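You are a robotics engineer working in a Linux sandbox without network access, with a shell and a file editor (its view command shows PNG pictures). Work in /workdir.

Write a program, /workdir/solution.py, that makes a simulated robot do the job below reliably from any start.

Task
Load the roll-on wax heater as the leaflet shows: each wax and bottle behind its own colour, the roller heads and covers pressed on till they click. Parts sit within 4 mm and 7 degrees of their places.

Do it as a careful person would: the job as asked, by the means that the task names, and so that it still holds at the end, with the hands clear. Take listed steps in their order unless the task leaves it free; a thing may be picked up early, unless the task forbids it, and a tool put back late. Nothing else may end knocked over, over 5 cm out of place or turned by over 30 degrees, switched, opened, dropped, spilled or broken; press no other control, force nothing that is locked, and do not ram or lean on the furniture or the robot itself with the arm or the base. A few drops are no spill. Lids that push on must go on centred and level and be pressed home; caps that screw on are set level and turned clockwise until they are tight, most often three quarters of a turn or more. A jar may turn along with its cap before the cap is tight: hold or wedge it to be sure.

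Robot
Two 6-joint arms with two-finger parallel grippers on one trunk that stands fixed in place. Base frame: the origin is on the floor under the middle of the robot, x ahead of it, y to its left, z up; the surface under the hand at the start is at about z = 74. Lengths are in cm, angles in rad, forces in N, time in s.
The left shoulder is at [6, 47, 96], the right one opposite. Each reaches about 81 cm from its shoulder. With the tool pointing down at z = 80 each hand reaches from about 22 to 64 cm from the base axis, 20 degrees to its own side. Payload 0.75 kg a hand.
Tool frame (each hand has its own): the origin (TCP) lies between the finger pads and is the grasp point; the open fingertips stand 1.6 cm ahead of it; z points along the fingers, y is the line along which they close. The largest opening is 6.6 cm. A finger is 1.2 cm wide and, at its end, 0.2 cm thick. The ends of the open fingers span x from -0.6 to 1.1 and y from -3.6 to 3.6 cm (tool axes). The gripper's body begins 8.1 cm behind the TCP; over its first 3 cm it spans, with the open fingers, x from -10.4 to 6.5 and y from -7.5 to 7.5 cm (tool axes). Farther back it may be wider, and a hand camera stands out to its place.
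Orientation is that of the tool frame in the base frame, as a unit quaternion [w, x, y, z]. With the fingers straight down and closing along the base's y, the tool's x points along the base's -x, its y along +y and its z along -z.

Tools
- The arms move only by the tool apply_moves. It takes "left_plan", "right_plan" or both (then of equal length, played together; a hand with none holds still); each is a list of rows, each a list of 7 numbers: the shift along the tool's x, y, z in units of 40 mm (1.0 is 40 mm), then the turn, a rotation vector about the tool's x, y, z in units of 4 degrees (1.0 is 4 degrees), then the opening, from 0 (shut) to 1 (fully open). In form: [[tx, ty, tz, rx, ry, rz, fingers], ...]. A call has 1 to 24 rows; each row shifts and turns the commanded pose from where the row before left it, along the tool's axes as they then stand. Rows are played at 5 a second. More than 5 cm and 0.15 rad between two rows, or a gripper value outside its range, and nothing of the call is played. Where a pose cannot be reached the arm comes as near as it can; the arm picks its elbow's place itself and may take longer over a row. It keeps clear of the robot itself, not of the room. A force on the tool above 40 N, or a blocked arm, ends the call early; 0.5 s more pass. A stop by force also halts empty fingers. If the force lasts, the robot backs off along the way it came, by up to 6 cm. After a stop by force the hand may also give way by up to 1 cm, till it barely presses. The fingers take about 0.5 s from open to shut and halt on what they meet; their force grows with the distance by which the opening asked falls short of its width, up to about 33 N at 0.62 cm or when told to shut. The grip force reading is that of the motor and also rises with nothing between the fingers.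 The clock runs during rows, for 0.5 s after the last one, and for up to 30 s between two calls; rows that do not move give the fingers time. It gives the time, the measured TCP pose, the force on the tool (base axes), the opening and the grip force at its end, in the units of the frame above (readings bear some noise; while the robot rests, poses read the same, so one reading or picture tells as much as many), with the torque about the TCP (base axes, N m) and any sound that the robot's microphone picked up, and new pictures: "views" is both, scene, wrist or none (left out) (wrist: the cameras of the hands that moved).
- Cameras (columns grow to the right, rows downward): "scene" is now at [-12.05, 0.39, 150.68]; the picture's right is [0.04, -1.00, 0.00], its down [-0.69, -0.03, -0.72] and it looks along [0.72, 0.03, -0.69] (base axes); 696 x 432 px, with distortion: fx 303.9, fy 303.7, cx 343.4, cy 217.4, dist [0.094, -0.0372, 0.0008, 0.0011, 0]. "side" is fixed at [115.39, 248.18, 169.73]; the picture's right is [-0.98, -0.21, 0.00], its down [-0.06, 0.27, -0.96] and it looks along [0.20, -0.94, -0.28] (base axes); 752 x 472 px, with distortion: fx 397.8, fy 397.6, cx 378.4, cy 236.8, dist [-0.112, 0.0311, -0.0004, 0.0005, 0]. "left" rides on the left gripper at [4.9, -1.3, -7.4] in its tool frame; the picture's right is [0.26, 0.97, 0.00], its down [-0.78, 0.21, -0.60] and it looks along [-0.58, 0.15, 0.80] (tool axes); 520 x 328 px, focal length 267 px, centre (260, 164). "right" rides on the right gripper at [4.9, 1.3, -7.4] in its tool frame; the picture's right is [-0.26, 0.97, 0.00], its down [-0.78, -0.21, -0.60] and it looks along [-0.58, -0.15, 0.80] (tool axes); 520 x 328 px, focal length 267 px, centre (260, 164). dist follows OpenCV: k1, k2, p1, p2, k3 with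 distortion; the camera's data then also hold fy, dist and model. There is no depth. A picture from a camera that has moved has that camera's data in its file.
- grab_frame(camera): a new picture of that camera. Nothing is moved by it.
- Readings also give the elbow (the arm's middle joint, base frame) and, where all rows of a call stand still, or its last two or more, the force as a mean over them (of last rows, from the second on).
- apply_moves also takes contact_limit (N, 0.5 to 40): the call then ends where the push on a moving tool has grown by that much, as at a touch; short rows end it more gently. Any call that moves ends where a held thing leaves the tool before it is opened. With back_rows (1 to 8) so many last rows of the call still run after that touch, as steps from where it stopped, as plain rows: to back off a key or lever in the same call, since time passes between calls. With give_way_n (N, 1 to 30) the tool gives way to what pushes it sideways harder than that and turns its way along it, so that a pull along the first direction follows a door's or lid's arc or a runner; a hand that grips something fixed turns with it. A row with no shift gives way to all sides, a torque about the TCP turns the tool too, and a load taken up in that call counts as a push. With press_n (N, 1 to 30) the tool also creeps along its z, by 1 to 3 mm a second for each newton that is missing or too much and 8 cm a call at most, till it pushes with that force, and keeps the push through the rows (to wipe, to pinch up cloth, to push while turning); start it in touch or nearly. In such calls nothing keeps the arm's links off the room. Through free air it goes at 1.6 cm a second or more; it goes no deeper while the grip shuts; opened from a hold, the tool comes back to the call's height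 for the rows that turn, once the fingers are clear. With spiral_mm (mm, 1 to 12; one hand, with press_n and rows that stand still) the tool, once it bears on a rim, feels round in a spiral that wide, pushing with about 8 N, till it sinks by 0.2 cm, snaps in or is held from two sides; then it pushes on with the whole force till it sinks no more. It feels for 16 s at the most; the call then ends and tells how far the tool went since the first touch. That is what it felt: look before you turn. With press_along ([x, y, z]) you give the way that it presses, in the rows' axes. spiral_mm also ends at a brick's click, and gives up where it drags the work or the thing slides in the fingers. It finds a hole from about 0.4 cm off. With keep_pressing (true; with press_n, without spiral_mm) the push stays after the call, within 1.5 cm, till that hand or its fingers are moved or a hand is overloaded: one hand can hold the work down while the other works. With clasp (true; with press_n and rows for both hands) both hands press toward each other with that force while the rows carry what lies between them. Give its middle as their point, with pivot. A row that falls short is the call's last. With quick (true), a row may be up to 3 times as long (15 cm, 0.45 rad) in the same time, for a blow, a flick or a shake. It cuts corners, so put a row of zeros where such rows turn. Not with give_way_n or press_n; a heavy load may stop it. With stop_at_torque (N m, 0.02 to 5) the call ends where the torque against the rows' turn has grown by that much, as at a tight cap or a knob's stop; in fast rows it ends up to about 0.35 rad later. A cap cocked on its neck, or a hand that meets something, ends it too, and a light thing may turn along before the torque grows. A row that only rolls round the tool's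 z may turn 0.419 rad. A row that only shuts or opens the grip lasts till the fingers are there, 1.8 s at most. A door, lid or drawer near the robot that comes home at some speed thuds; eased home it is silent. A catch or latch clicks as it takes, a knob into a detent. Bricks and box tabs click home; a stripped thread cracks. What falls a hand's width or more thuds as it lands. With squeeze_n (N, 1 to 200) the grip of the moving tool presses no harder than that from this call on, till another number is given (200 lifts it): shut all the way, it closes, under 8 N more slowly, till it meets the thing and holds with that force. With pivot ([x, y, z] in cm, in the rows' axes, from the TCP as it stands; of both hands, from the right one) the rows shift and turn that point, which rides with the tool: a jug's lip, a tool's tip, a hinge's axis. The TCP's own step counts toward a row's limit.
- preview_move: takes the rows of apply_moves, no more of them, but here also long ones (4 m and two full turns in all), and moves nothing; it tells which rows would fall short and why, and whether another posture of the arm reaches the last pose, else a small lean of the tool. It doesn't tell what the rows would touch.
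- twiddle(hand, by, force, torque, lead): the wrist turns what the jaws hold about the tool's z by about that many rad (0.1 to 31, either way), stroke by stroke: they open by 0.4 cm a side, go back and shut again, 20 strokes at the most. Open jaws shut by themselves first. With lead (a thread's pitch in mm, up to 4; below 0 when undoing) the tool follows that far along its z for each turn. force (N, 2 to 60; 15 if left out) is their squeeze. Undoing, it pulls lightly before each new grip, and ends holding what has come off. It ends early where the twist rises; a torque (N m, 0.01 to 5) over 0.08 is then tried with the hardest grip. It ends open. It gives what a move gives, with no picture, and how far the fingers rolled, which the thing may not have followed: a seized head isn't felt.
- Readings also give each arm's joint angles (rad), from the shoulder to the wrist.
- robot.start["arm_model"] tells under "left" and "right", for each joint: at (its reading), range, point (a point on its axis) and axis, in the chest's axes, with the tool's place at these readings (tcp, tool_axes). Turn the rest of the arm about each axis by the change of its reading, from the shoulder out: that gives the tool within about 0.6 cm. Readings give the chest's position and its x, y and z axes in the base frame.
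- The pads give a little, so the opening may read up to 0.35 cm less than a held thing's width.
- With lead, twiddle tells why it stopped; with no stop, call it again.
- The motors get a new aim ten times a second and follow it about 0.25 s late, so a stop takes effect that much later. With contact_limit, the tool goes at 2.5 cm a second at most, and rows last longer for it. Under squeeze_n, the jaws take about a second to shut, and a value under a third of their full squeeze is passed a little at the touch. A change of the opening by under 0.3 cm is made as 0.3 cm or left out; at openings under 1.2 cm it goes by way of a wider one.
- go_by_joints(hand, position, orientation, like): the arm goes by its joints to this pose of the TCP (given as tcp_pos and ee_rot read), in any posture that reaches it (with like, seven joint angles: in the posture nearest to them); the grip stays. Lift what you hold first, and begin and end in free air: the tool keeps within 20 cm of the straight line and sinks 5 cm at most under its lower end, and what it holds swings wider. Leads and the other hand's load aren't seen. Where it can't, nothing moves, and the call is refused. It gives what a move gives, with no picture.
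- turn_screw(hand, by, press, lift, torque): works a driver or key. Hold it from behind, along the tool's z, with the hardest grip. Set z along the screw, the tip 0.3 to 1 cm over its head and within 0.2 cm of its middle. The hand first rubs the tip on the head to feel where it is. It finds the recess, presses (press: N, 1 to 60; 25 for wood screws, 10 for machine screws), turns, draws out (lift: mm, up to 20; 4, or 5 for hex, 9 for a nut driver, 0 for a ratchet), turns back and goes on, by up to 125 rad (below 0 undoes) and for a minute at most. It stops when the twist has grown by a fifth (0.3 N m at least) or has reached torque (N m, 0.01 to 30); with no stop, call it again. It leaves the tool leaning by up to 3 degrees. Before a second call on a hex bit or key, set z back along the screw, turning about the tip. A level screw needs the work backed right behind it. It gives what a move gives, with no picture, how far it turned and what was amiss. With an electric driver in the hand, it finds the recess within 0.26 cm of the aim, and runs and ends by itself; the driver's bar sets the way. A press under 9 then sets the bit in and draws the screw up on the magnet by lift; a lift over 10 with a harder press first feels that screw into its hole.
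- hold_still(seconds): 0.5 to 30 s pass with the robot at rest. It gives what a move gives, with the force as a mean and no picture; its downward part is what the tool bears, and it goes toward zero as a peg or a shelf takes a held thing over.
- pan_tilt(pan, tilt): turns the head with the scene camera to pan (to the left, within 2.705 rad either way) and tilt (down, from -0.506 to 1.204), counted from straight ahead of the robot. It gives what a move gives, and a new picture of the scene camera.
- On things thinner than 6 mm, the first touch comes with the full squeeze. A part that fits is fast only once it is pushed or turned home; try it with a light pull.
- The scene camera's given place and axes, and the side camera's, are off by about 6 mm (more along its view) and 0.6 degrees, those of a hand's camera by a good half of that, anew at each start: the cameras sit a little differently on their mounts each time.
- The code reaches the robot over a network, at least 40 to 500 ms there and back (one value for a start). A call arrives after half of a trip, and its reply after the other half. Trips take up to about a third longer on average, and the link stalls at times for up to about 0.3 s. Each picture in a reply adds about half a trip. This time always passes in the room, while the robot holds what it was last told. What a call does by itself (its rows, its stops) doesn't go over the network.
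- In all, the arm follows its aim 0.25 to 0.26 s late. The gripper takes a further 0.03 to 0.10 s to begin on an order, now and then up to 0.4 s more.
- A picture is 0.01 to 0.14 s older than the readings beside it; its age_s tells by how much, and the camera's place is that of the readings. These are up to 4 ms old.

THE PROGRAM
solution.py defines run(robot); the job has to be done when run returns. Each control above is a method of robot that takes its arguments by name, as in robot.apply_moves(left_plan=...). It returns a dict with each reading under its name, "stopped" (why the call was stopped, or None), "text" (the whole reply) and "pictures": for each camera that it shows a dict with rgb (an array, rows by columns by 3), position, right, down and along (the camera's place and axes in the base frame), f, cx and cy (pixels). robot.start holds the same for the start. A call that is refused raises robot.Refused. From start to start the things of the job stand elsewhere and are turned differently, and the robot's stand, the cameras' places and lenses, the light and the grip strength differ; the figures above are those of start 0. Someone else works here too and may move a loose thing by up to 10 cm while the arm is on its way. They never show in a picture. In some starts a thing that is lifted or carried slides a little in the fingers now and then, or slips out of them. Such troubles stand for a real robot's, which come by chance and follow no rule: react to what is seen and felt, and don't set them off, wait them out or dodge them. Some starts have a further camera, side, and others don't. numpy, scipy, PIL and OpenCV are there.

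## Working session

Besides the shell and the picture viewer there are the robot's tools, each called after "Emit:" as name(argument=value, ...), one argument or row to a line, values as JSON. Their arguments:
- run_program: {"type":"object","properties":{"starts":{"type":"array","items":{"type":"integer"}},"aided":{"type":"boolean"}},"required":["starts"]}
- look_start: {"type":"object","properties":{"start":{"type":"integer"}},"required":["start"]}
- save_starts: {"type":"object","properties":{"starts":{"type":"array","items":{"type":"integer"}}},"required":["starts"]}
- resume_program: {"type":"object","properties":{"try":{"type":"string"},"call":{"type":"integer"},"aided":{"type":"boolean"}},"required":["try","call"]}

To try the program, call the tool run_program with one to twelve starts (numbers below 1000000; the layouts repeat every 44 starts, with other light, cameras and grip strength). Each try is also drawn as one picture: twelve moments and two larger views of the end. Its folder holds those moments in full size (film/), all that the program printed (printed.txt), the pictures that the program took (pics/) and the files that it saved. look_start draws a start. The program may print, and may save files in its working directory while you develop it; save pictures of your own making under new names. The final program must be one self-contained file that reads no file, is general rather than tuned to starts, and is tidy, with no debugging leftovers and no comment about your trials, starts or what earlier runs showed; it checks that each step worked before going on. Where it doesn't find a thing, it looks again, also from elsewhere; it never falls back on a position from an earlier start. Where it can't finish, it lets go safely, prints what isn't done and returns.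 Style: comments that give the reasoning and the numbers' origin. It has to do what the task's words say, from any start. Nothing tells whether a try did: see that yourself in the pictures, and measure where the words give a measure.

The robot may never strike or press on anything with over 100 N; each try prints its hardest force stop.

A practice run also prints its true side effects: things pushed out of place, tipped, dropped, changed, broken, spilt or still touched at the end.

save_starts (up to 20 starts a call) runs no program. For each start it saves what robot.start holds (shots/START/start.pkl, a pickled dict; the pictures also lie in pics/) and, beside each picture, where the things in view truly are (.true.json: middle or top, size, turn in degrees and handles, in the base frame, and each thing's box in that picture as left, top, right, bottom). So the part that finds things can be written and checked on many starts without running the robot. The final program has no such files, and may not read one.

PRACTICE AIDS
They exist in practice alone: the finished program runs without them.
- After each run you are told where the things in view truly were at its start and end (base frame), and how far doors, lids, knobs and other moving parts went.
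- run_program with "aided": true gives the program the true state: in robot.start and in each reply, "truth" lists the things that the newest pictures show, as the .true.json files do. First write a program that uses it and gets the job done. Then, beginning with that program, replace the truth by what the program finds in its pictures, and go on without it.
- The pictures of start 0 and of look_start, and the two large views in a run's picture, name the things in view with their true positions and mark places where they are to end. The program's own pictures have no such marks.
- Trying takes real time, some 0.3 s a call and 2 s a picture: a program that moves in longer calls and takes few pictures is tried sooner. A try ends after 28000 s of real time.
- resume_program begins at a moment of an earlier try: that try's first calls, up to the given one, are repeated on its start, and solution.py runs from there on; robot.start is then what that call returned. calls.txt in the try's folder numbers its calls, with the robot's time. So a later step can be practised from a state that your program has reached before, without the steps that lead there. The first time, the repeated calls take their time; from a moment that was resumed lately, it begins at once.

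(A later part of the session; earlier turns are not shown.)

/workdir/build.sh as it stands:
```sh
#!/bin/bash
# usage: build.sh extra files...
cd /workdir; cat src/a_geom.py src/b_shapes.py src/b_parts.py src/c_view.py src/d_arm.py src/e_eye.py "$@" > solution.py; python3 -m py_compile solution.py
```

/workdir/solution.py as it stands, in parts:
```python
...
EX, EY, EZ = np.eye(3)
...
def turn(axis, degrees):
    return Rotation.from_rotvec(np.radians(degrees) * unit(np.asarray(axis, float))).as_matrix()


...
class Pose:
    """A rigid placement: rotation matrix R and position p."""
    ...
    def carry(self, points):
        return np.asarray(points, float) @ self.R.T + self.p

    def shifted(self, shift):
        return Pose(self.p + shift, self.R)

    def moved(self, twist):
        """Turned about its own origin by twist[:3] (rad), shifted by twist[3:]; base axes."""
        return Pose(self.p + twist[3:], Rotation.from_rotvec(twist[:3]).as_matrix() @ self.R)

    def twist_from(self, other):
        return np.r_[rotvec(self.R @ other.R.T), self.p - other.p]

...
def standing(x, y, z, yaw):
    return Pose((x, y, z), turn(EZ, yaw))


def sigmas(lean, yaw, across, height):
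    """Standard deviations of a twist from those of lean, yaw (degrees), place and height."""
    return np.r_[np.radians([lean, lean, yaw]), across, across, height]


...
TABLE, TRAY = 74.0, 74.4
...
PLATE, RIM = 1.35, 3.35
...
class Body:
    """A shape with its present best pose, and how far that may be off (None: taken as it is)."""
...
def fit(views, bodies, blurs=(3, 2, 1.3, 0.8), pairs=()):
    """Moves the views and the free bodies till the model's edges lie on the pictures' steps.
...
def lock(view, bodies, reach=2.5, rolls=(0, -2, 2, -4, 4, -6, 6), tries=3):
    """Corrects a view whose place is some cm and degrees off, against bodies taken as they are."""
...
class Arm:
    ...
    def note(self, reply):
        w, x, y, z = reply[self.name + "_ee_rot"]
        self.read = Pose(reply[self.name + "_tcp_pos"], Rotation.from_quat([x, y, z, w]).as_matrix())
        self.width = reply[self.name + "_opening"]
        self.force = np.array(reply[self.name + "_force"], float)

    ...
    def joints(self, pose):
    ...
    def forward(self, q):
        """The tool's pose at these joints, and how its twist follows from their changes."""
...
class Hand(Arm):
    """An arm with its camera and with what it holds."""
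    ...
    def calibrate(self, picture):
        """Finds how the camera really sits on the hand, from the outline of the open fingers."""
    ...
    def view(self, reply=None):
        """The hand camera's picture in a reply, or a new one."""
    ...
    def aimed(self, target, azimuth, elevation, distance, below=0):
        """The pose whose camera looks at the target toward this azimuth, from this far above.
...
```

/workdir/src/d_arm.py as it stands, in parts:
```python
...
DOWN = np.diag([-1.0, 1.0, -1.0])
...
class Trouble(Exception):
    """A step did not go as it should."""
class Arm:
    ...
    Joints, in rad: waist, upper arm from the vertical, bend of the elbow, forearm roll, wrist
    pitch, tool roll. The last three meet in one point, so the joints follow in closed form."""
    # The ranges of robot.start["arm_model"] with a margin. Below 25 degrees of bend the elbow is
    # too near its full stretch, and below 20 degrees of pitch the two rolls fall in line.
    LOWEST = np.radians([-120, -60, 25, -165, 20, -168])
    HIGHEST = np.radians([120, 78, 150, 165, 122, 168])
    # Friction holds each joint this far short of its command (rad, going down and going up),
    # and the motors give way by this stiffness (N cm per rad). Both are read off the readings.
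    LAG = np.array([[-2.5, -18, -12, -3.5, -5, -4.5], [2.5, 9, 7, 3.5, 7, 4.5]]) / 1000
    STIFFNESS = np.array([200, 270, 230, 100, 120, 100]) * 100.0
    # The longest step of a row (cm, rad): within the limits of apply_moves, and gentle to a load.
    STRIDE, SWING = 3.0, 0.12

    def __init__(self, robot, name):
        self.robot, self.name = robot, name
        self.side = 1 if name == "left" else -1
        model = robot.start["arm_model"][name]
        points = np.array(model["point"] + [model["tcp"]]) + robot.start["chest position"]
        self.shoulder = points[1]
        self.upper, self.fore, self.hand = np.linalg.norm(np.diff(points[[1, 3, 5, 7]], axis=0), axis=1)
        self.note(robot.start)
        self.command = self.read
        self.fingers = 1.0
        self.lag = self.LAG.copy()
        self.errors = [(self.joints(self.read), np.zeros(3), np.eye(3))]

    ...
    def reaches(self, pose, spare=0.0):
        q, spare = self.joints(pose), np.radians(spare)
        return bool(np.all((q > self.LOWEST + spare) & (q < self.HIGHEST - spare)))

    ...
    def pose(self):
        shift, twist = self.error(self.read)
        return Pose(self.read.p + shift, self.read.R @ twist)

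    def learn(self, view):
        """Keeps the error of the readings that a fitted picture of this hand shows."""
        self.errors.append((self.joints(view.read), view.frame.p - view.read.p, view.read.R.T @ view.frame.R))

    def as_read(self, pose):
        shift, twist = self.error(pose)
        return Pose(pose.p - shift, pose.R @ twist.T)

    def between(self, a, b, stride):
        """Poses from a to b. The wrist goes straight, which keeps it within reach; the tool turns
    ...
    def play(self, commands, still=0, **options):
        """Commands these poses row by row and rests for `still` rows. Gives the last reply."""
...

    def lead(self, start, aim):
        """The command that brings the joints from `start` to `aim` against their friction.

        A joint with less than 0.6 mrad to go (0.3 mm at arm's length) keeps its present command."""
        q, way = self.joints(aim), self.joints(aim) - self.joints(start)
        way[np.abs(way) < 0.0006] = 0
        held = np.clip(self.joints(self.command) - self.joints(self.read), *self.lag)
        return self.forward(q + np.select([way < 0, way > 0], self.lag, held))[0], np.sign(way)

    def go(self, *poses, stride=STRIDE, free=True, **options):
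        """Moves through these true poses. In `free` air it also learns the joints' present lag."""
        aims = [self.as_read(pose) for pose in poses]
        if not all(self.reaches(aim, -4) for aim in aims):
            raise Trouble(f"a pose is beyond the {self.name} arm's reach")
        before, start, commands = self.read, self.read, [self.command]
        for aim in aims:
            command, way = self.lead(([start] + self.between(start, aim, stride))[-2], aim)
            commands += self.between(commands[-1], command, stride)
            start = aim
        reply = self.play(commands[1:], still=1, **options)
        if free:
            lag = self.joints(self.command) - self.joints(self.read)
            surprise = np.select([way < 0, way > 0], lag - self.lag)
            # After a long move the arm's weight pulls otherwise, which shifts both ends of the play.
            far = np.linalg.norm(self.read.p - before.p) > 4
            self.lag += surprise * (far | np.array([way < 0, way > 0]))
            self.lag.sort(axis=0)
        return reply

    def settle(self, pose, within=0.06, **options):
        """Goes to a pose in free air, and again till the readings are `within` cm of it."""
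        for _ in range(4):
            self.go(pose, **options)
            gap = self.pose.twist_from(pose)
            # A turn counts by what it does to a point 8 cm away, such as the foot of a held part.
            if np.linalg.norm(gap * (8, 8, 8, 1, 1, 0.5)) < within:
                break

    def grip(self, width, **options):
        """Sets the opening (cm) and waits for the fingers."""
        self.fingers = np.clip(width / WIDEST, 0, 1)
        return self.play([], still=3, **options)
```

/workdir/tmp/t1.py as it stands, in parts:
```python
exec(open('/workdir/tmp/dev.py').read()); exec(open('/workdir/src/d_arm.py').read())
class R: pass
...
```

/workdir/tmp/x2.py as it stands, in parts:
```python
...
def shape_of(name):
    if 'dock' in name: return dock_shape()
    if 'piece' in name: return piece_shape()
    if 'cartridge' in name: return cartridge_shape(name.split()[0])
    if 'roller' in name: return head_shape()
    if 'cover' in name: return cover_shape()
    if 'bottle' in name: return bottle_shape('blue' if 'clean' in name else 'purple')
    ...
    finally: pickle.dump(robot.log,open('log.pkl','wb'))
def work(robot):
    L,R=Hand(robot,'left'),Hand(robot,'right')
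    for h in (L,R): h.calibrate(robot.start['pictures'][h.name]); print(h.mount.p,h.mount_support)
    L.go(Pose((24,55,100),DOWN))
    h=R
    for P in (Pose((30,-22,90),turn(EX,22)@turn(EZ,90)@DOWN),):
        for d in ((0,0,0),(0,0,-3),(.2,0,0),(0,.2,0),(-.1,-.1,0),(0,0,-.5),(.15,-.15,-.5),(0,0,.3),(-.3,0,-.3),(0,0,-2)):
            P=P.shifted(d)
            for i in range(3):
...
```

View /workdir/tmp/a.png

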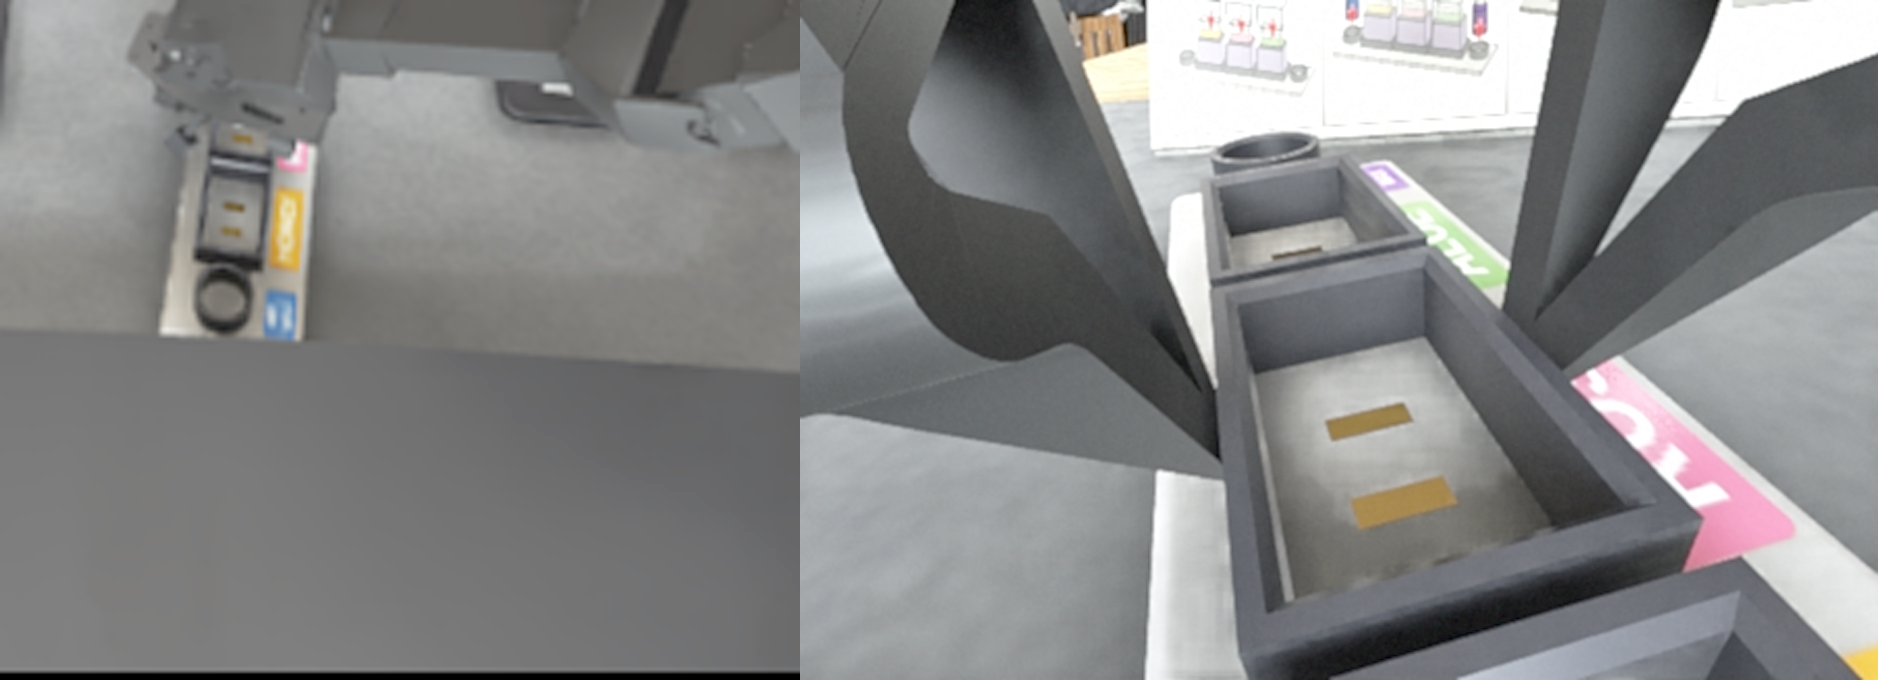

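```bash
cd /workdir; cat > tmp/t2.py <<'EOF'
exec(open('/workdir/solution.py').read())
L=pickle.load(open('runs/006_start0/log.pkl','rb'))
class R: pass
r=R(); r.start=pickle.load(open('/workdir/shots/0/start.pkl','rb'))
h=Hand(r,'right'); cmd=h.read
pc=pq=None
for i,x in enumerate(L[:62]):
    if 'right_plan' not in x['args']: continue
    for row in x['args']['right_plan']:
        cmd=cmd*Pose(np.array(row[:3])*4,Rotation.from_rotvec(np.radians(np.array(row[3:6])*4)).as_matrix())
    h.note(x)
    qr=np.array(x['right_joint angles'])[[0,1,3,4,5,6]]+[0,.1974,-.1974,0,0,0]
    qc=h.joints(cmd); qp=h.joints(h.read)
    J=h.forward(qp)[1]; tau=J.T@np.r_[np.array(x['right_ft_torque'])*100,x['right_force']]/100
    if pc is not None: print(i,len(x['args']['right_plan']),'dc',((qc-pc)*1000).round(),'dq',((qr-pq)*1000).round(),'lag',((qc-qr)*1000).round(),'ik-read',((qp-qr)*1000).round(),'tau',tau.round(1))
    pc,pq=qc,qr
    if x['stopped']: cmd=h.read
EOF
python3 tmp/t2.py | sed 's/\.//g;s/  */ /g' | head -50
```

```text
2 2 dc [ 0 -42 5 -10 -1 -0] dq [ -2 -37 14 0 -7 -14] lag [ 0 -13 4 -10 2 11] ik-read [ 1 -3 2 -0 -0 0] tau [ 01 01 -12 03 -06 0 ]
3 2 dc [ 5 27 -19 -3 12 9] dq [ 6 9 -10 -11 10 20] lag [-1 5 -5 -2 4 -0] ik-read [-0 -2 2 -1 -0 1] tau [ 0 03 13 -02 05 0 ]
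4 3 dc [ -5 82 49 69 -101 -86] dq [ -2 83 38 73 -105 -96] lag [-4 3 6 -6 8 9] ik-read [ 0 -1 2 -1 2 2] tau [-0 -03 -0 -0 02 -0 ]
5 2 dc [ -2 -17 2 -6 4 12] dq [-4 2 2 -3 7 10] lag [ -2 -15 6 -9 5 11] ik-read [-0 -2 1 0 4 -1] tau [-0 05 0 0 -02 0 ]
6 2 dc [ 3 -3 1 -4 -5 5] dq [ 0 -2 0 -4 2 5] lag [ 2 -16 7 -9 -2 11] ik-read [ 1 -1 1 -1 2 1] tau [-0 02 -04 01 -03 0 ]
7 2 dc [ -5 22 -18 1 -2 -16] dq [ 0 0 -5 -7 -3 4] lag [-3 6 -6 -2 -1 -9] ik-read [ 1 -0 1 0 1 -1] tau [-01 02 11 -02 06 -0 ]
8 2 dc [-2 2 0 7 8 -7] dq [ -5 4 -2 14 7 -28] lag [-0 4 -4 -9 0 11] ik-read [ 1 -2 1 1 -0 2] tau [ 0 01 05 -01 02 0 ]
9 2 dc [ 5 -1 12 -8 -7 18] dq [ 4 0 2 -10 -11 23] lag [ 1 3 7 -7 4 6] ik-read [-1 -1 1 -0 1 2] tau [-02 -05 -07 01 -01 0 ]
10 2 dc [ 6 3 -17 2 5 6] dq [ 5 2 -4 -2 0 10] lag [ 1 5 -6 -3 9 3] ik-read [ 1 -2 2 -2 1 3] tau [-02 -0 06 -01 02 0 ]
11 2 dc [ -2 1 -1 5 4 -10] dq [ 0 0 0 12 4 -19] lag [ -1 5 -7 -10 9 12] ik-read [-1 -3 3 3 -1 -2] tau [ 01 02 09 -01 03 -0 ]
12 2 dc [ 1 1 -2 -12 3 15] dq [ 0 3 -5 -12 10 19] lag [ 0 4 -4 -10 2 8] ik-read [-0 -1 2 4 -1 -3] tau [ 0 02 08 -01 03 0 ]
13 2 dc [ -0 -27 21 1 -11 -12] dq [ 0 -5 7 -2 -5 -10] lag [ 0 -18 10 -7 -4 6] ik-read [-0 -3 2 2 -1 -2] tau [-05 -03 -16 01 -08 -0 ]
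14 2 dc [-1 -0 1 5 -3 6] dq [-2 -2 2 4 -2 0] lag [ 1 -16 9 -6 -5 12] ik-read [ 0 -2 3 3 -2 -3] tau [ 01 04 -07 01 -04 0 ]
15 2 dc [ 1 20 -13 -5 -0 4] dq [ 0 0 0 -4 -3 10] lag [ 2 4 -4 -7 -2 7] ik-read [ 1 -2 2 -0 -1 2] tau [ 0 02 09 -01 05 0 ]
16 2 dc [ -0 14 18 18 -16 -25] dq [ 2 11 8 14 -19 -17] lag [-0 7 6 -3 1 -2] ik-read [ 1 -2 2 -1 -1 3] tau [ 01 -01 -02 01 -0 0 ]
17 2 dc [ 0 3 -12 5 6 -9] dq [ 2 3 -3 -3 5 -4] lag [-2 6 -4 4 1 -6] ik-read [ 0 -2 2 -1 -1 4] tau [ 02 01 09 -01 04 -0 ]
18 2 dc [-3 -0 10 8 0 -6] dq [0 0 0 5 1 0] lag [ -5 6 6 7 1 -13] ik-read [-2 -1 0 2 2 -3] tau [ 01 -02 -04 01 -02 -0 ]
19 2 dc [ -8 14 6 13 -14 -21] dq [ -7 11 5 16 -8 -28] lag [-6 9 8 4 -5 -6] ik-read [-0 -2 1 1 0 -2] tau [ 03 -06 -07 01 -0 -0 ]
20 2 dc [ -2 2 1 -15 -7 18] dq [-4 3 0 -4 -9 5] lag [-5 8 9 -7 -4 7] ik-read [-1 -3 4 3 -2 -1] tau [-02 -03 -03 0 -0 0 ]
21 2 dc [ 7 1 -12 -0 8 -0] dq [ 0 5 0 0 0 -1] lag [ 2 4 -3 -7 5 8] ik-read [-1 -2 4 5 -1 -4] tau [ 01 -0 06 -01 03 -0 ]
22 2 dc [ 2 -35 -5 -7 12 9] dq [ 5 -15 -3 -7 12 8] lag [ -1 -16 -6 -7 5 9] ik-read [-1 -2 -0 1 2 0] tau [ 0 05 01 -0 -02 -0 ]
23 2 dc [-7 27 12 13 -7 1] dq [-7 7 0 11 0 4] lag [-1 4 7 -6 -2 6] ik-read [ 1 -2 1 -0 -1 2] tau [ 02 -0 03 01 01 0 ]
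24 2 dc [ 5 -25 0 -11 0 -13] dq [ 2 -6 0 -14 0 -7] lag [ 2 -15 7 -2 -2 0] ik-read [-1 -2 2 4 0 -2] tau [-01 01 -08 01 -04 0 ]
25 2 dc [ 8 21 12 11 -14 2] dq [ 5 0 10 14 -14 0] lag [ 4 6 9 -5 -2 2] ik-read [ 1 -3 2 -1 1 2] tau [ 02 -06 -05 01 0 -0 ]
26 2 dc [ 1 2 2 1 -2 -3] dq [ 0 2 4 0 0 -4] lag [ 6 6 7 -5 -4 3] ik-read [-0 -1 0 3 1 -0] tau [-02 -02 -02 0 -01 0 ]
27 2 dc [ 2 -21 -1 -3 -1 3] dq [ 7 -5 1 2 -7 -1] lag [ 1 -10 5 -10 2 7] ik-read [-0 -1 2 0 0 -1] tau [-01 -01 -12 01 -05 -0 ]
28 2 dc [ -8 74 19 58 -55 -70] dq [ -1 59 18 54 -54 -65] lag [-6 5 6 -6 0 2] ik-read [-1 -2 1 3 -0 -1] tau [ 01 -04 -0 01 01 0 ]
29 2 dc [ -3 -0 -12 -4 -1 5] dq [-7 2 -7 -6 5 5] lag [-3 3 1 -3 -6 2] ik-read [-1 -3 3 1 -0 0] tau [ 01 04 13 -01 05 0 ]
30 2 dc [ 7 -16 11 6 -6 -5] dq [ 1 0 7 9 -10 -10] lag [ 3 -14 5 -7 -2 7] ik-read [-0 -3 1 2 1 0] tau [-02 02 -1 01 -06 0 ]
31 3 dc [0 0 0 0 0 0] dq [ 4 -2 0 -5 0 10] lag [ -1 -12 5 -2 -2 -3] ik-read [-1 -2 1 2 0 -2] tau [-01 04 -05 01 -04 0 ]
32 3 dc [ -0 107 15 106 -82 -126] dq [ -2 86 16 113 -84 -136] lag [ 1 9 5 -8 -0 7] ik-read [ 2 -2 1 -0 0 2] tau [-0 0 0 0 01 0 ]
33 3 dc [ -2 101 7 153 -73 -168] dq [ 0 104 1 145 -71 -164] lag [-1 6 10 -0 -2 3] ik-read [ 1 -2 3 4 -2 -1] tau [-02 -08 -07 0 -01 -0 ]
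34 2 dc [ -0 31 4 65 -21 -67] dq [ 0 30 2 70 -20 -66] lag [-2 7 12 -5 -3 1] ik-read [ 1 -1 2 -0 2 1] tau [ 04 -05 -04 02 02 0 ]
35 2 dc [ 0 10 -0 19 -6 -21] dq [ 0 9 2 14 -5 -14] lag [-2 8 10 0 -4 -6] ik-read [ 1 -2 1 2 -1 0] tau [ 0 -06 -05 01 0 -0 ]
36 2 dc [ 0 10 -0 20 -6 -22] dq [ 0 10 0 17 -7 -19] lag [-2 8 9 3 -3 -8] ik-read [ 0 -1 1 2 1 -0] tau [-01 -03 0 -0 01 -0 ]
37 2 dc [ 0 10 -0 20 -6 -22] dq [ 0 7 0 18 -5 -18] lag [ -2 12 9 6 -3 -12] ik-read [ 1 -2 3 4 0 -4] tau [ 0 -0 02 -01 01 -0 ]
38 2 dc [ -0 10 -9 21 -5 -22] dq [ 2 11 0 24 -2 -30] lag [-4 11 -0 3 -6 -5] ik-read [-2 -1 0 -0 2 0] tau [-0 -03 03 -01 02 -0 ]
39 2 dc [ 0 10 0 21 -5 -23] dq [ -4 3 2 23 -1 -19] lag [ 1 18 -2 1 -11 -9] ik-read [ 0 -2 1 5 -1 -4] tau [-04 -36 27 -04 13 0 ]
40 4 dc [ 0 13 8 -3 -2 0] dq [ -1 0 1 16 0 -19] lag [ 2 31 5 -18 -13 10] ik-read [-1 -2 2 -1 0 2] tau [-02 -75 -06 0 14 -0 ]
41 4 dc [ 0 13 7 -3 -2 0] dq [ 0 0 0 -4 0 5] lag [ 2 44 12 -16 -15 5] ik-read [-1 -1 1 -2 2 2] tau [ 01 -99 -16 03 18 0 ]
42 4 dc [-0 6 4 -1 -1 -0] dq [ 1 0 0 -5 0 13] lag [ 1 50 16 -13 -16 -8] ik-read [-0 -3 2 -3 1 3] tau [ 04 -39 -03 01 08 -0 ]
43 3 dc [ 6 -232 -25 -314 132 349] dq [ -1 -167 0 -314 111 315] lag [ 7 -15 -9 -13 5 26] ik-read [-2 -2 2 5 -1 -4] tau [ 01 07 02 -0 -01 0 ]
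44 16 dc [ 181 88 -210 -712 262 2376] dq [ 183 69 -209 -724 257 2390] lag [ 5 4 -10 -1 9 12] ik-read [-1 -1 1 -2 0 3] tau [-02 04 11 -0 04 0 ]
45 3 dc [ -6 80 20 19 -94 -22] dq [ -2 83 0 5 -81 -4] lag [ 1 1 10 13 -4 -5] ik-read [ 2 -3 2 -2 -0 5] tau [ 02 01 03 0 02 -0 ]
46 2 dc [ -4 26 13 14 -37 -19] dq [ -3 20 21 17 -41 -24] lag [-1 7 3 9 0 -1] ik-read [-1 -3 2 -0 -4 -2] tau [ 02 -03 -05 01 -01 0 ]
47 2 dc [ 7 9 -19 -28 -9 38] dq [ -2 11 -9 -19 -9 23] lag [ 8 4 -7 0 0 14] ik-read [-0 -2 0 1 0 -0] tau [-01 01 08 -0 05 -0 ]
48 2 dc [ 0 9 19 28 -9 -38] dq [ 0 7 7 19 -9 -23] lag [ 8 6 5 9 0 -1] ik-read [ 0 -3 1 -0 -1 3] tau [-02 -07 -08 -01 -02 -0 ]
49 2 dc [ 0 9 -19 -28 -9 38] dq [ 2 10 -7 -19 -10 26] lag [ 6 5 -7 0 2 11] ik-read [-1 -2 2 1 -1 -1] tau [-0 -02 07 -0 05 -0 ]
50 2 dc [ 0 9 19 28 -9 -38] dq [ 1 7 9 21 -9 -30] lag [5 6 3 7 2 3] ik-read [ 0 -2 1 -2 -2 4] tau [ 01 -05 -04 0 -02 0 ]
51 2 dc [ -0 9 -19 -28 -9 38] dq [ 0 9 -9 -21 -5 27] lag [ 5 6 -7 0 -1 14] ik-read [ 0 -2 2 1 -1 0] tau [-02 02 11 -0 06 0 ]
```

```bash
cd /workdir; python3 - <<'EOF'
p='/workdir/src/d_arm.py'; s=open(p).read()
a=s.index("    def lead(self"); b=s.index("    def grip(self")
s=s[:a]+'''    def lead(self, start, aim):
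        """The command that brings the tool from `start` to `aim` against the joints' friction.

        A joint with less than one step of its encoder to go (1.5 mrad) keeps its present lead."""
        q = self.joints(aim)
        way = q - self.joints(start)
        self.lag = np.select([way < -0.0015, way > 0.0015], self.LAG, self.lag)
        return self.forward(q + self.lag)[0].moved(self.trim)

    def go(self, *poses, stride=STRIDE, free=True, **options):
        """Moves through these true poses. In `free` air it trims later commands by its miss."""
        aims = [self.as_read(pose) for pose in poses]
        if not all(self.reaches(aim, -4) for aim in aims):
            raise Trouble(f"a pose is beyond the {self.name} arm's reach")
        before, start, commands = self.read, self.read, [self.command]
        for aim in aims:
            command = self.lead(([start] + self.between(start, aim, stride))[-2], aim)
            commands += self.between(commands[-1], command, stride)
            start = aim
        reply = self.play(commands[1:], still=1, **options)
        # After a long move the joints may rest anywhere in their play, so its miss tells little.
        # The turn's miss varies by half a degree from call to call, so it counts for less.
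        if free and np.linalg.norm(self.read.p - before.p) < 4:
            limit = np.repeat([0.03, 1.0], 3)
            self.trim = np.clip(self.trim + np.repeat([0.3, 0.7], 3) * aims[-1].twist_from(self.read), -limit, limit)
        return reply

    def settle(self, pose, point=None, within=0.07):
        """Goes to a pose in free air, and again till a point that rides with the tool (else the
        TCP) reads `within` cm of its place. Height counts half."""
        point = np.zeros(3) if point is None else point
        for _ in range(5):
            reply = self.go(pose)
            if np.linalg.norm((self.pose.carry(point) - pose.carry(point)) * (1, 1, 0.5)) < within:
                break
        return reply

'''+s[b:]
s=s.replace("LAG = np.array([[-2.5, -18, -12, -3.5, -5, -4.5], [2.5, 9, 7, 3.5, 7, 4.5]]) / 1000","LAG = np.array([[-2, -14, -7, -3, -3, -4], [2, 7, 6, 3, 4, 4]]) / 1000")
s=s.replace("np.array([200, 270, 230, 100, 120, 100])","np.array([60, 240, 220, 25, 110, 10])")
s=s.replace("self.lag = self.LAG.copy()","self.lag, self.trim = np.zeros(6), np.zeros(6)")
open(p,'w').write(s)
s=open('/workdir/tmp/x2.py').read()
open('/workdir/tmp/spy.py','w').write(s[:s.index('def work')])
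EOF
cat > tmp/x3.py <<'EOF'
def work(robot):
    L,R=Hand(robot,'left'),Hand(robot,'right')
    for h in (L,R): h.calibrate(robot.start['pictures'][h.name])
    L.go(Pose((24,55,100),DOWN))
    h=R
    for P in (Pose((30,-22,90),turn(EX,22)@turn(EZ,90)@DOWN),):
        for d in ((0,0,0),(0,0,-3),(.2,0,0),(0,.2,0),(-.1,-.1,0),(0,0,-.5),(.15,-.15,-.5),(0,0,.3),(-.3,0,-.3),(0,0,-2)):
            P=P.shifted(d)
            for i in range(3):
                h.go(P); g=h.pose.twist_from(P); print(d,i,np.degrees(g[:3]),g[3:]*10,h.trim)
    robot.tag='back'
    h.go(h.aimed(np.array([18,-15,76.]),120,30,25),views='wrist')
    robot.tag=''
    h.go(Pose((30,-22,95),DOWN))
    T=robot.start['truth']
    B=[]
    for t in T:
        if shape_of(t['name']):
            b=Body(shape_of(t['name']),standing(*t['centre'][:2],t['foot_top_z'][0],t['yaw']),sigmas(.05,2,.5,.03)); b.name=t['name']; B.append(b)
    dock=[b for b in B if 'dock' in b.name][0]
    grasp=Pose((0,.76,RIM-.1),turn(EY,-20)@DOWN)
    G=dock.pose*grasp
    v=h.view(h.go(G.shifted((0,0,8)),views='wrist'))
    lock(v,[dock]); fit([v],[dock]); h.learn(v); print('dock',dock.pose.p,dock.pose.yaw,dock.support,v.frame.twist_from(v.read))
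    G=dock.pose*grasp
    h.settle(G.shifted((0,0,3))); r=h.go(G.shifted((0,0,2.5))); r=h.go(G.shifted((0,0,3.5))); print('empty up',r['right_force']); r=h.go(G); print('empty down',r['right_force']);r=h.grip(0)
    a=dock.pose
    for z in (.5,1,1.5,2,2.5,2):
        r=h.go(G.shifted((0,0,z)),free=False); print(z,h.pose.p-G.p,h.force,r['right_ft_torque'],h.width)
    robot.tag='lifted'
    r=h.go(G.shifted((0,0,2)),free=False,views='both');print([t for t in r['truth'] if 'dock' in t['name']])
    path=[standing(41,-7,TABLE+2,a.yaw)]+[standing(41,-7,TABLE+2,y) for y in np.linspace(a.yaw,-30,4)[1:]]+[standing(38,-7,TABLE+2,-60),standing(36,-7,TABLE+2,-90),standing(28,-7,TABLE+2,-90),standing(28,0,TABLE+2,-90)]
    for p in path:
        r=h.go(p*grasp,free=False,stride=1.5,views='scene'); print(p.p,p.yaw,h.force,r['right_ft_torque'],h.width,[(t['centre'],t['yaw'],t['tilt']) for t in r['truth'] if 'dock' in t['name']])
    h.go(standing(28,0,TABLE,-90)*grasp,free=False)
    h.grip(6.6)
    r=h.go(h.pose.shifted((0,0,10)),views='both'); print([t for t in r['truth'] if 'dock' in t['name']])
    h.go(Pose((30,-22,100),DOWN))
EOF
./build.sh tmp/spy.py tmp/x3.py;  python3 - <<'EOF'
exec(open('/workdir/solution.py').read())
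class R: pass
r=R(); r.start=pickle.load(open('/workdir/shots/0/start.pkl','rb'))
h=Hand(r,'right'); h.calibrate(r.start['pictures']['right']); P=h.aimed(np.array([18,-15,76.]),120,30,25); print(P.p,np.degrees(h.joints(P)))
EOF
```

```text
[ 26.53 -26.73  83.88] [  28.28   16.79  123.68   34.53   45.82 -117.5 ]
```

Emit:
run_program(
  starts=[0],
  aided=true,
)

```text
start 0: the program ran to its end; ended at 97 s after 62 calls; force stops 0; side effects: none; picture: runs/007_start0/film.png
truly, at the start (base frame, cm): wax heater dock middle [50.2, -6.1, 75.7], turned 23.0 degrees; wax hand piece middle [48.4, 31.3, 78.7], turned -90.0 degrees; honey wax cartridge middle [58.0, -44.2, 79.7], turned -87.0 degrees; wax hand piece middle [55.3, 31.8, 78.7], turned -87.0 degrees; rose wax cartridge middle [64.9, -44.4, 79.7], turned -91.0 degrees; wax hand piece middle [62.2, 32.2, 78.7], turned -84.0 degrees; aloe wax cartridge middle [51.1, -43.9, 79.7], turned -95.0 degrees; wax cleanser bottle middle [41.5, 31.2, 79.2], turned -96.0 degrees; wax oil bottle middle [44.2, -43.9, 79.2], turned -82.0 degrees; roller head middle [44.6, -32.9, 75.8], turned -97.0 degrees; heater cover middle [42.2, 20.2, 77.4], turned -82.0 degrees; roller head middle [51.5, -33.2, 75.8], turned -91.0 degrees; heater cover middle [49.1, 20.7, 77.4], turned -87.0 degrees; roller head middle [58.4, -33.5, 75.8], turned -85.0 degrees; heater cover middle [56.0, 21.1, 77.4], turned -92.0 degrees; heater tray middle [52.1, 26.4, 74.6], turned -86.0 degrees
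truly, at the end (base frame, cm): wax heater dock middle [28.0, 0.3, 75.7], turned -92.0 degrees; wax hand piece middle [48.4, 31.3, 78.7], turned -90.0 degrees; honey wax cartridge middle [58.0, -44.2, 79.7], turned -87.0 degrees; wax hand piece middle [55.3, 31.8, 78.7], turned -87.0 degrees; rose wax cartridge middle [64.9, -44.4, 79.7], turned -91.0 degrees; wax hand piece middle [62.2, 32.2, 78.7], turned -84.0 degrees; aloe wax cartridge middle [51.1, -43.9, 79.7], turned -95.0 degrees; wax cleanser bottle middle [41.5, 31.2, 79.2], turned -96.0 degrees; wax oil bottle middle [44.2, -43.9, 79.2], turned -82.0 degrees; roller head middle [44.6, -32.9, 75.8], turned -97.0 degrees; heater cover middle [42.2, 20.2, 77.4], turned -82.0 degrees; roller head middle [51.5, -33.2, 75.8], turned -91.0 degrees; heater cover middle [49.1, 20.7, 77.4], turned -87.0 degrees; roller head middle [58.4, -33.5, 75.8], turned -85.0 degrees; heater cover middle [56.0, 21.1, 77.4], turned -92.0 degrees; wax tray middle [54.7, -38.5, 74.6], turned -92.0 degrees
truly, parts that move: pink aftercare box left lid wing turns from 90 (shut) to 0 (open) degrees: 0 at the start, 0 to 0 on the way, 0 at the end
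0, 0.3) 0 [ 0.17 -0.42 -0.41] [1.2 0.5 0.5] [-0.    0.    0.   -0.13 -0.08 -0.2 ]
(0, 0, 0.3) 1 [0.1  0.15 0.52] [-0.6  0.  -0.3] [-0.    0.   -0.   -0.08 -0.08 -0.17]
(0, 0, 0.3) 2 [ 0.02 -0.13 -0.19] [ 0.7 -0.1  0.2] [-0.    0.   -0.   -0.13 -0.08 -0.19]
(-0.3, 0, -0.3) 0 [ 0.02 -0.    0.  ] [-0.8 -0.2 -0.6] [-0.    0.   -0.   -0.08 -0.06 -0.15]
(-0.3, 0, -0.3) 1 [-0.16  0.17 -0.05] [-1.3 -0.4 -1.3] [-0.    0.   -0.    0.01 -0.04 -0.06]
(-0.3, 0, -0.3) 2 [-0.16  0.3   0.14] [-1.   0.1 -0.6] [-0.    0.   -0.    0.08 -0.04 -0.01]
(0, 0, -2) 0 [ 0.17 -0.16 -0.03] [0.5 0.5 0.8] [-0.    0.   -0.    0.05 -0.08 -0.07]
(0, 0, -2) 1 [ 0.1  -0.08 -0.02] [0.2 0.  0.6] [-0.    0.   -0.    0.03 -0.08 -0.11]
(0, 0, -2) 2 [-0.08  0.22  0.13] [-1.3 -0.9 -0.7] [-0.    0.   -0.    0.13 -0.01 -0.06]
dock [50.28 -6.2  74.  ] 24.441359065102734 0.7818614099253939 [-0.   -0.01 -0.03 -0.08  0.1   0.08]
empty up [2.0, 2.2, -1.2]
empty down [0.0, -0.3, 1.9]
0.5 [0.34 0.08 0.92] [-2.2 -2.3  0.8] [-0.1, -0.32, -0.15] 4.93
1 [0.22 0.01 0.92] [ 3.5  4.2 -6.8] [-0.18, -0.2, -0.1] 4.93
1.5 [ 0.07 -0.1   0.91] [ 7.6  7.4 -6.8] [-0.18, -0.33, -0.07] 4.93
2 [-0.11 -0.24  0.92] [  3.8   3.5 -11.3] [0.1, -0.24, 0.03] 4.93
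2.5 [-0.21 -0.34  0.94] [  4.3   2.9 -11. ] [0.02, -0.13, 0.06] 4.93
2 [-0.25 -0.36  0.94] [  0.3  -0.5 -12.2] [0.01, -0.07, 0.03] 4.91
[{'name': 'wax heater dock', 'centre': [49.7, -6.4, 75.7], 'size': [34.5, 9.8, 3.4], 'yaw': 24.0, 'tilt': 0, 'foot_top_z': [74.0, 77.5]}]
[41. -7. 76.] 24.441359065102734 [  7.4   5.9 -11.3] [-0.09, 0.09, -0.02] 4.93 [([41.7, -7.9, 75.7], 23.0, 0)]
[41. -7. 76.] 6.294239376735156 [ -3.   -5.2 -11.2] [0.15, 0.01, 0.0] 4.91 [([40.7, -7.3, 75.9], 5.0, 1)]
[41. -7. 76.] -11.852880311632422 [-3.3 -5.7 -9.9] [0.17, 0.02, 0.0] 4.91 [([40.7, -7.2, 75.9], -13.0, 1)]
[41. -7. 76.] -29.999999999999996 [ -3.1  -6.2 -11.3] [0.16, -0.07, 0.04] 4.91 [([40.6, -7.1, 75.9], -31.0, 1)]
[38. -7. 76.] -59.99999999999999 [ -3.8  -6.2 -10.8] [0.09, -0.13, 0.02] 4.91 [([37.7, -6.8, 76.1], -62.0, 2)]
[36. -7. 76.] -89.99999999999999 [ -4.7  -7.  -11.1] [0.02, -0.12, 0.05] 4.91 [([35.9, -6.8, 76.1], -92.0, 2)]
[28. -7. 76.] -89.99999999999999 [  6.6   5.9 -12.8] [-0.11, -0.03, 0.04] 4.93 [([29.2, -7.4, 75.8], -93.0, 2)]
[28.  0. 76.] -89.99999999999999 [ -4.3  -9.2 -11.7] [0.06, -0.13, 0.02] 4.91 [([27.9, 0.3, 75.9], -92.0, 2)]
[{'name': 'wax heater dock', 'centre': [28.0, 0.3, 75.7], 'size': [34.5, 9.8, 3.4], 'yaw': -92.0, 'tilt': 0, 'foot_top_z': [74.0, 77.4]}]
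```

```bash
cd /workdir; head -33 runs/007_start0/printed.txt; python3 - <<'EOF'
import pickle,numpy as np,cv2
np.set_printoptions(precision=2,suppress=True,linewidth=200)
L=pickle.load(open('runs/007_start0/log.pkl','rb'))
for i,r in list(enumerate(L))[31:]:
    print(i,r['tag'],r['right_tcp_pos'],r['right_force'],len(r['args']['right_plan']),list(r.get('pictures',[])))
ims=[cv2.resize(r['pictures']['right']['rgb'][::-1,::-1,::-1],None,fx=1.7,fy=1.7) for r in L if 'right' in r.get('pictures',[])]
im=np.vstack([np.hstack(ims[:2]),np.hstack(ims[2:4])]); cv2.imwrite('tmp/a.png',(255*(im/255)**.7).astype('u1'))
EOF
```

```text
(0, 0, 0) 0 [0.   0.27 0.3 ] [ 0.2  0.7 -1. ] [0. 0. 0. 0. 0. 0.]
(0, 0, 0) 1 [ 0.25 -0.27  0.11] [0.4 0.3 0.8] [-0.    0.   -0.   -0.03 -0.02 -0.06]
(0, 0, 0) 2 [ 0.02  0.22 -0.29] [-0.8 -0.9 -1.2] [-0.    0.    0.    0.03  0.04  0.03]
(0, 0, -3) 0 [ 0.17 -0.03  0.16] [ 0.2  0.9 -0.2] [-0.    0.    0.    0.01 -0.02  0.04]
(0, 0, -3) 1 [-0.24  0.06  0.09] [ 0.1 -0.3 -0.6] [-0.    0.   -0.    0.01  0.    0.08]
(0, 0, -3) 2 [ 0.02 -0.16 -0.03] [0.  0.9 0.7] [-0.    0.   -0.    0.01 -0.06  0.04]
(0.2, 0, 0) 0 [ 0.35 -0.02  0.08] [-0.9  0.9  0.8] [-0.    0.   -0.    0.07 -0.13 -0.02]
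(0.2, 0, 0) 1 [-0.22  0.27 -0.11] [0.4 0.1 0.4] [-0.   -0.   -0.    0.04 -0.13 -0.05]
(0.2, 0, 0) 2 [ 0.1  -0.14  0.3 ] [1.3 0.1 0.7] [-0.    0.   -0.   -0.05 -0.14 -0.1 ]
(0, 0.2, 0) 0 [-0.08  0.16 -0.38] [-0.5 -1.9 -1.6] [-0.   -0.    0.   -0.01 -0.01  0.01]
(0, 0.2, 0) 1 [-0.14  0.16  0.03] [-0.8  0.1 -0.1] [-0.   -0.    0.    0.04 -0.01  0.02]
(0, 0.2, 0) 2 [0.25 0.02 0.33] [0.  1.4 0.6] [-0.   -0.   -0.    0.04 -0.11 -0.02]
(-0.1, -0.1, 0) 0 [ 0.1  -0.08 -0.02] [1.6 0.1 0.6] [-0.   -0.   -0.   -0.07 -0.12 -0.06]
(-0.1, -0.1, 0) 1 [ 0.17 -0.13 -0.19] [-0.2 -1.5  0.7] [-0.   -0.   -0.   -0.06 -0.01 -0.11]
(-0.1, -0.1, 0) 2 [ 0.    0.02 -0.08] [-1.3 -0.3 -0.1] [-0.   -0.   -0.    0.03  0.01 -0.1 ]
(0, 0, -0.5) 0 [-0.22 -0.08 -0.02] [1.1 0.6 0. ] [-0.   -0.    0.   -0.04 -0.04 -0.1 ]
(0, 0, -0.5) 1 [-0.08 -0.13  0.22] [0.3 0.5 0.5] [-0.    0.   -0.   -0.06 -0.07 -0.14]
(0, 0, -0.5) 2 [ 0.   -0.02  0.08] [-0.1  0.3  0.3] [-0.    0.   -0.   -0.06 -0.09 -0.16]
(0.15, -0.15, -0.5) 0 [ 0.17 -0.16 -0.03] [-0.3 -0.3 -0.4] [-0.    0.   -0.   -0.04 -0.07 -0.13]
(0.15, -0.15, -0.5) 1 [-0.24  0.28 -0.19] [-0.4 -0.8 -0.8] [-0.    0.   -0.   -0.01 -0.01 -0.08]
(0.15, -0.15, -0.5) 2 [ 0.17 -0.19  0.13] [0.5 0.5 1.2] [-0.    0.   -0.   -0.04 -0.05 -0.16]
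(0, 0, 0.3) 0 [ 0.17 -0.42 -0.41] [1.2 0.5 0.5] [-0.    0.    0.   -0.13 -0.08 -0.2 ]
(0, 0, 0.3) 1 [0.1  0.15 0.52] [-0.6  0.  -0.3] [-0.    0.   -0.   -0.08 -0.08 -0.17]
(0, 0, 0.3) 2 [ 0.02 -0.13 -0.19] [ 0.7 -0.1  0.2] [-0.    0.   -0.   -0.13 -0.08 -0.19]
(-0.3, 0, -0.3) 0 [ 0.02 -0.    0.  ] [-0.8 -0.2 -0.6] [-0.    0.   -0.   -0.08 -0.06 -0.15]
(-0.3, 0, -0.3) 1 [-0.16  0.17 -0.05] [-1.3 -0.4 -1.3] [-0.    0.   -0.    0.01 -0.04 -0.06]
(-0.3, 0, -0.3) 2 [-0.16  0.3   0.14] [-1.   0.1 -0.6] [-0.    0.   -0.    0.08 -0.04 -0.01]
(0, 0, -2) 0 [ 0.17 -0.16 -0.03] [0.5 0.5 0.8] [-0.    0.   -0.    0.05 -0.08 -0.07]
(0, 0, -2) 1 [ 0.1  -0.08 -0.02] [0.2 0.  0.6] [-0.    0.   -0.    0.03 -0.08 -0.11]
(0, 0, -2) 2 [-0.08  0.22  0.13] [-1.3 -0.9 -0.7] [-0.    0.   -0.    0.13 -0.01 -0.06]
dock [50.28 -6.2  74.  ] 24.441359065102734 0.7818614099253939 [-0.   -0.01 -0.03 -0.08  0.1   0.08]
empty up [2.0, 2.2, -1.2]
empty down [0.0, -0.3, 1.9]
31 back [26.88, -26.71, 84.07] [2.1, 0.9, -0.5] 6 ['right']
32  [30.11, -22.17, 94.99] [-2.4, -2.2, -1.2] 21 []
33  [49.86, -5.4, 85.13] [-4.2, -4.1, 0.3] 11 ['right']
34  [50.14, -5.45, 80.22] [1.8, 0.4, 1.3] 3 []
35  [50.09, -5.48, 80.1] [3.5, 3.2, -0.2] 2 []
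36  [49.97, -5.73, 79.6] [3.8, 4.8, -2.4] 2 []
37  [49.86, -5.79, 79.66] [1.5, 2.0, -3.2] 2 []
38  [49.99, -5.75, 79.96] [2.6, 2.2, -2.5] 2 []
39  [50.17, -5.72, 80.05] [-3.3, -2.2, 0.1] 2 []
40  [49.9, -5.67, 80.29] [2.0, 2.2, -1.2] 2 []
41  [50.28, -5.33, 78.13] [0.0, -0.3, 1.9] 3 []
42  [50.39, -5.53, 78.09] [-0.2, -0.5, 4.6] 3 []
43  [50.39, -5.53, 78.09] [-2.2, -2.3, 0.8] 2 []
44  [50.27, -5.6, 78.09] [3.5, 4.2, -6.8] 2 []
45  [50.12, -5.71, 78.08] [7.6, 7.4, -6.8] 2 []
46  [49.94, -5.85, 78.09] [3.8, 3.5, -11.3] 2 []
47  [49.84, -5.95, 78.11] [4.3, 2.9, -11.0] 2 []
48  [49.8, -5.97, 78.11] [0.3, -0.5, -12.2] 2 []
49 lifted [49.84, -5.89, 78.17] [1.7, 2.2, -11.4] 2 ['scene', 'right']
50 lifted [41.5, -7.53, 77.84] [7.4, 5.9, -11.3] 8 ['scene']
51 lifted [40.74, -6.94, 78.04] [-3.0, -5.2, -11.2] 4 ['scene']
52 lifted [40.92, -6.88, 78.08] [-3.3, -5.7, -9.9] 4 ['scene']
53 lifted [41.11, -6.84, 78.08] [-3.1, -6.2, -11.3] 4 ['scene']
54 lifted [38.46, -6.83, 78.3] [-3.8, -6.2, -10.8] 6 ['scene']
55 lifted [36.68, -7.16, 78.37] [-4.7, -7.0, -11.1] 6 ['scene']
56 lifted [29.91, -7.9, 78.14] [6.6, 5.9, -12.8] 7 ['scene']
57 lifted [28.74, -0.19, 78.2] [-4.3, -9.2, -11.7] 6 ['scene']
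58 lifted [28.92, -0.15, 77.92] [-4.8, -9.8, 15.1] 2 []
59 lifted [28.88, -0.2, 77.94] [-1.5, -3.2, 0.3] 3 []
60 lifted [28.99, -0.36, 87.64] [0.6, 0.6, -2.4] 6 ['scene', 'right']
61 lifted [30.07, -21.96, 100.14] [2.8, 2.2, -0.1] 15 []
```

View /workdir/tmp/a.png

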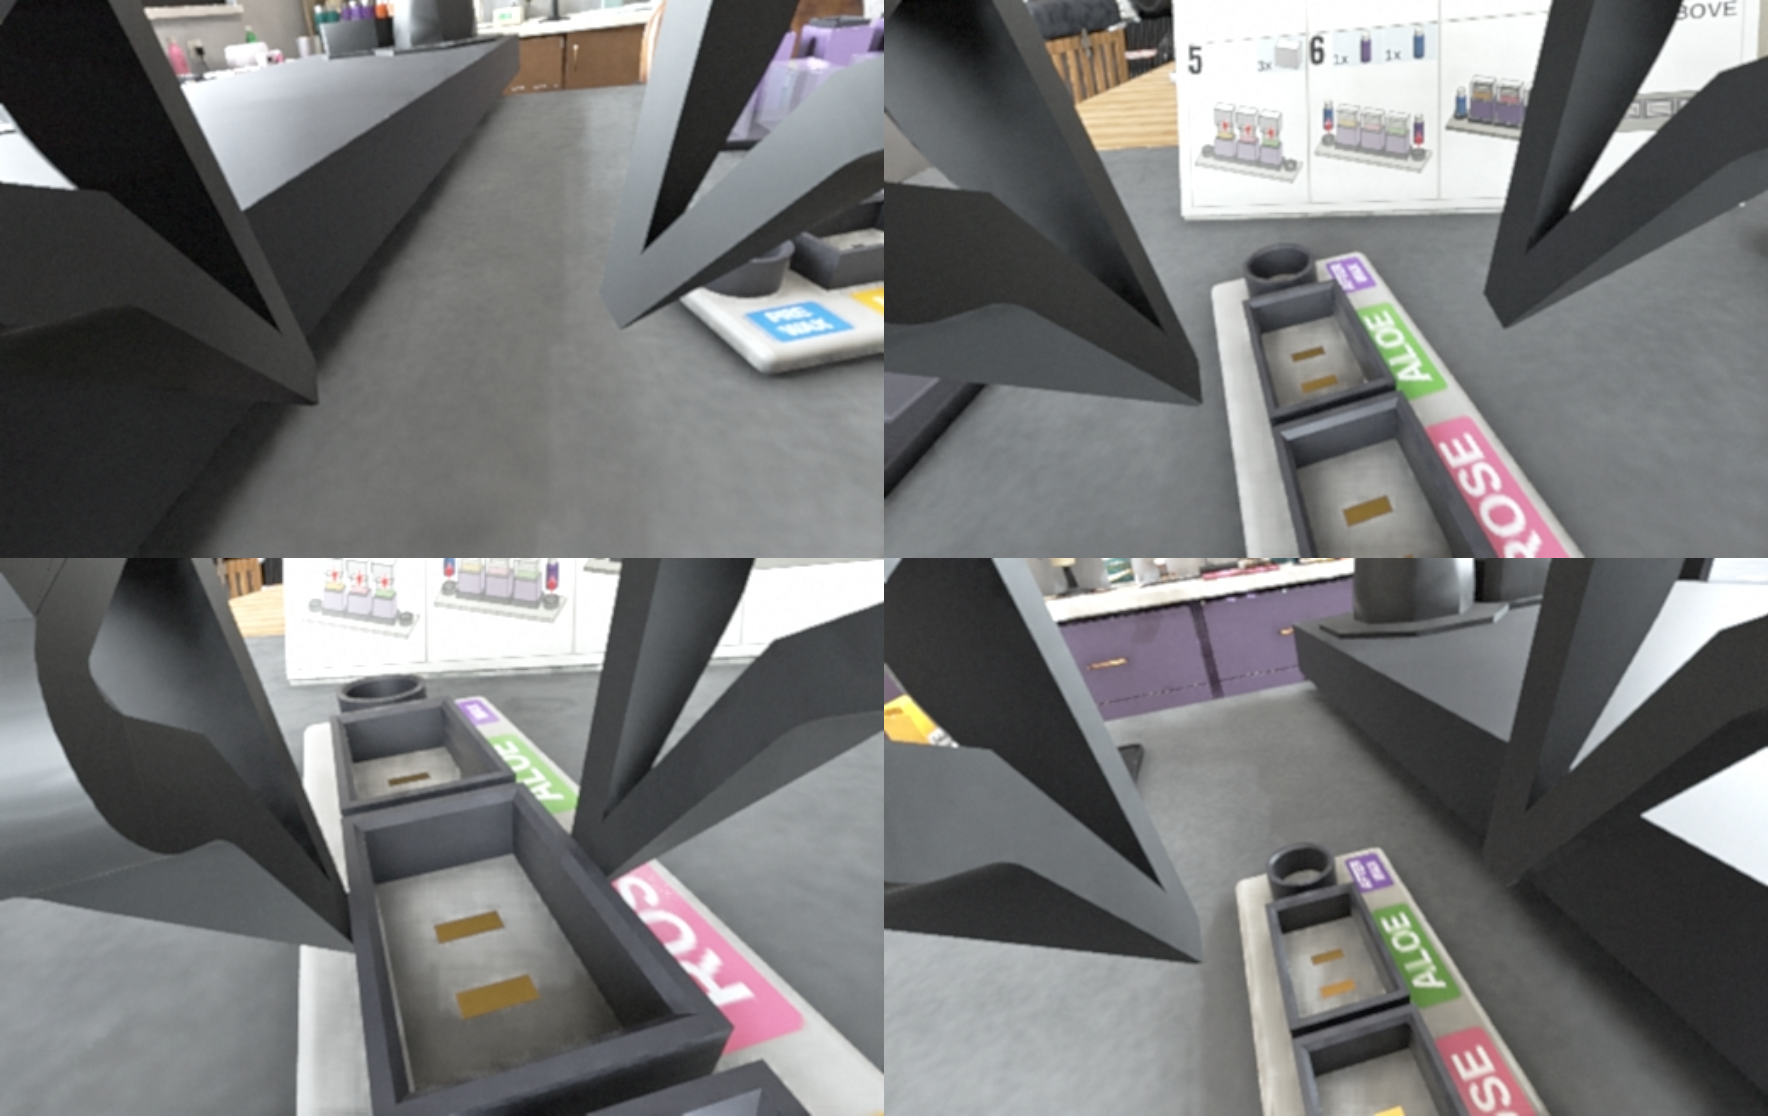

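```bash
cd /workdir; python3 - <<'EOF'
import pickle,json,cv2,numpy as np
ims=[]
for s in (1,2,3,5,8,13,21,34):
    r=pickle.load(open(f'shots/{s}/start.pkl','rb')); T=json.load(open(f'shots/{s}/pics/000_scene.true.json'))['things']
    B=np.array([t['box'] for t in T if any(k in t['name'] for k in ('piece','cart','roller','cover','bottle','dock'))])
    cx,cy=int((B[:,0].min()+B[:,2].max())/2),int((B[:,1].min()+B[:,3].max())/2)
    im=cv2.getRectSubPix(np.ascontiguousarray(r['pictures']['scene']['rgb'][:,:,::-1]),(360,130),(cx,cy))
    ims.append(cv2.resize(im,None,fx=2.5,fy=2.5,interpolation=cv2.INTER_CUBIC))
cv2.imwrite('tmp/a.png',np.vstack([np.hstack(ims[i:i+2]) for i in range(0,8,2)]))
EOF
```

```text
Traceback (most recent call last):
  File "<stdin>", line 5, in <module>
KeyError: 'box'
```

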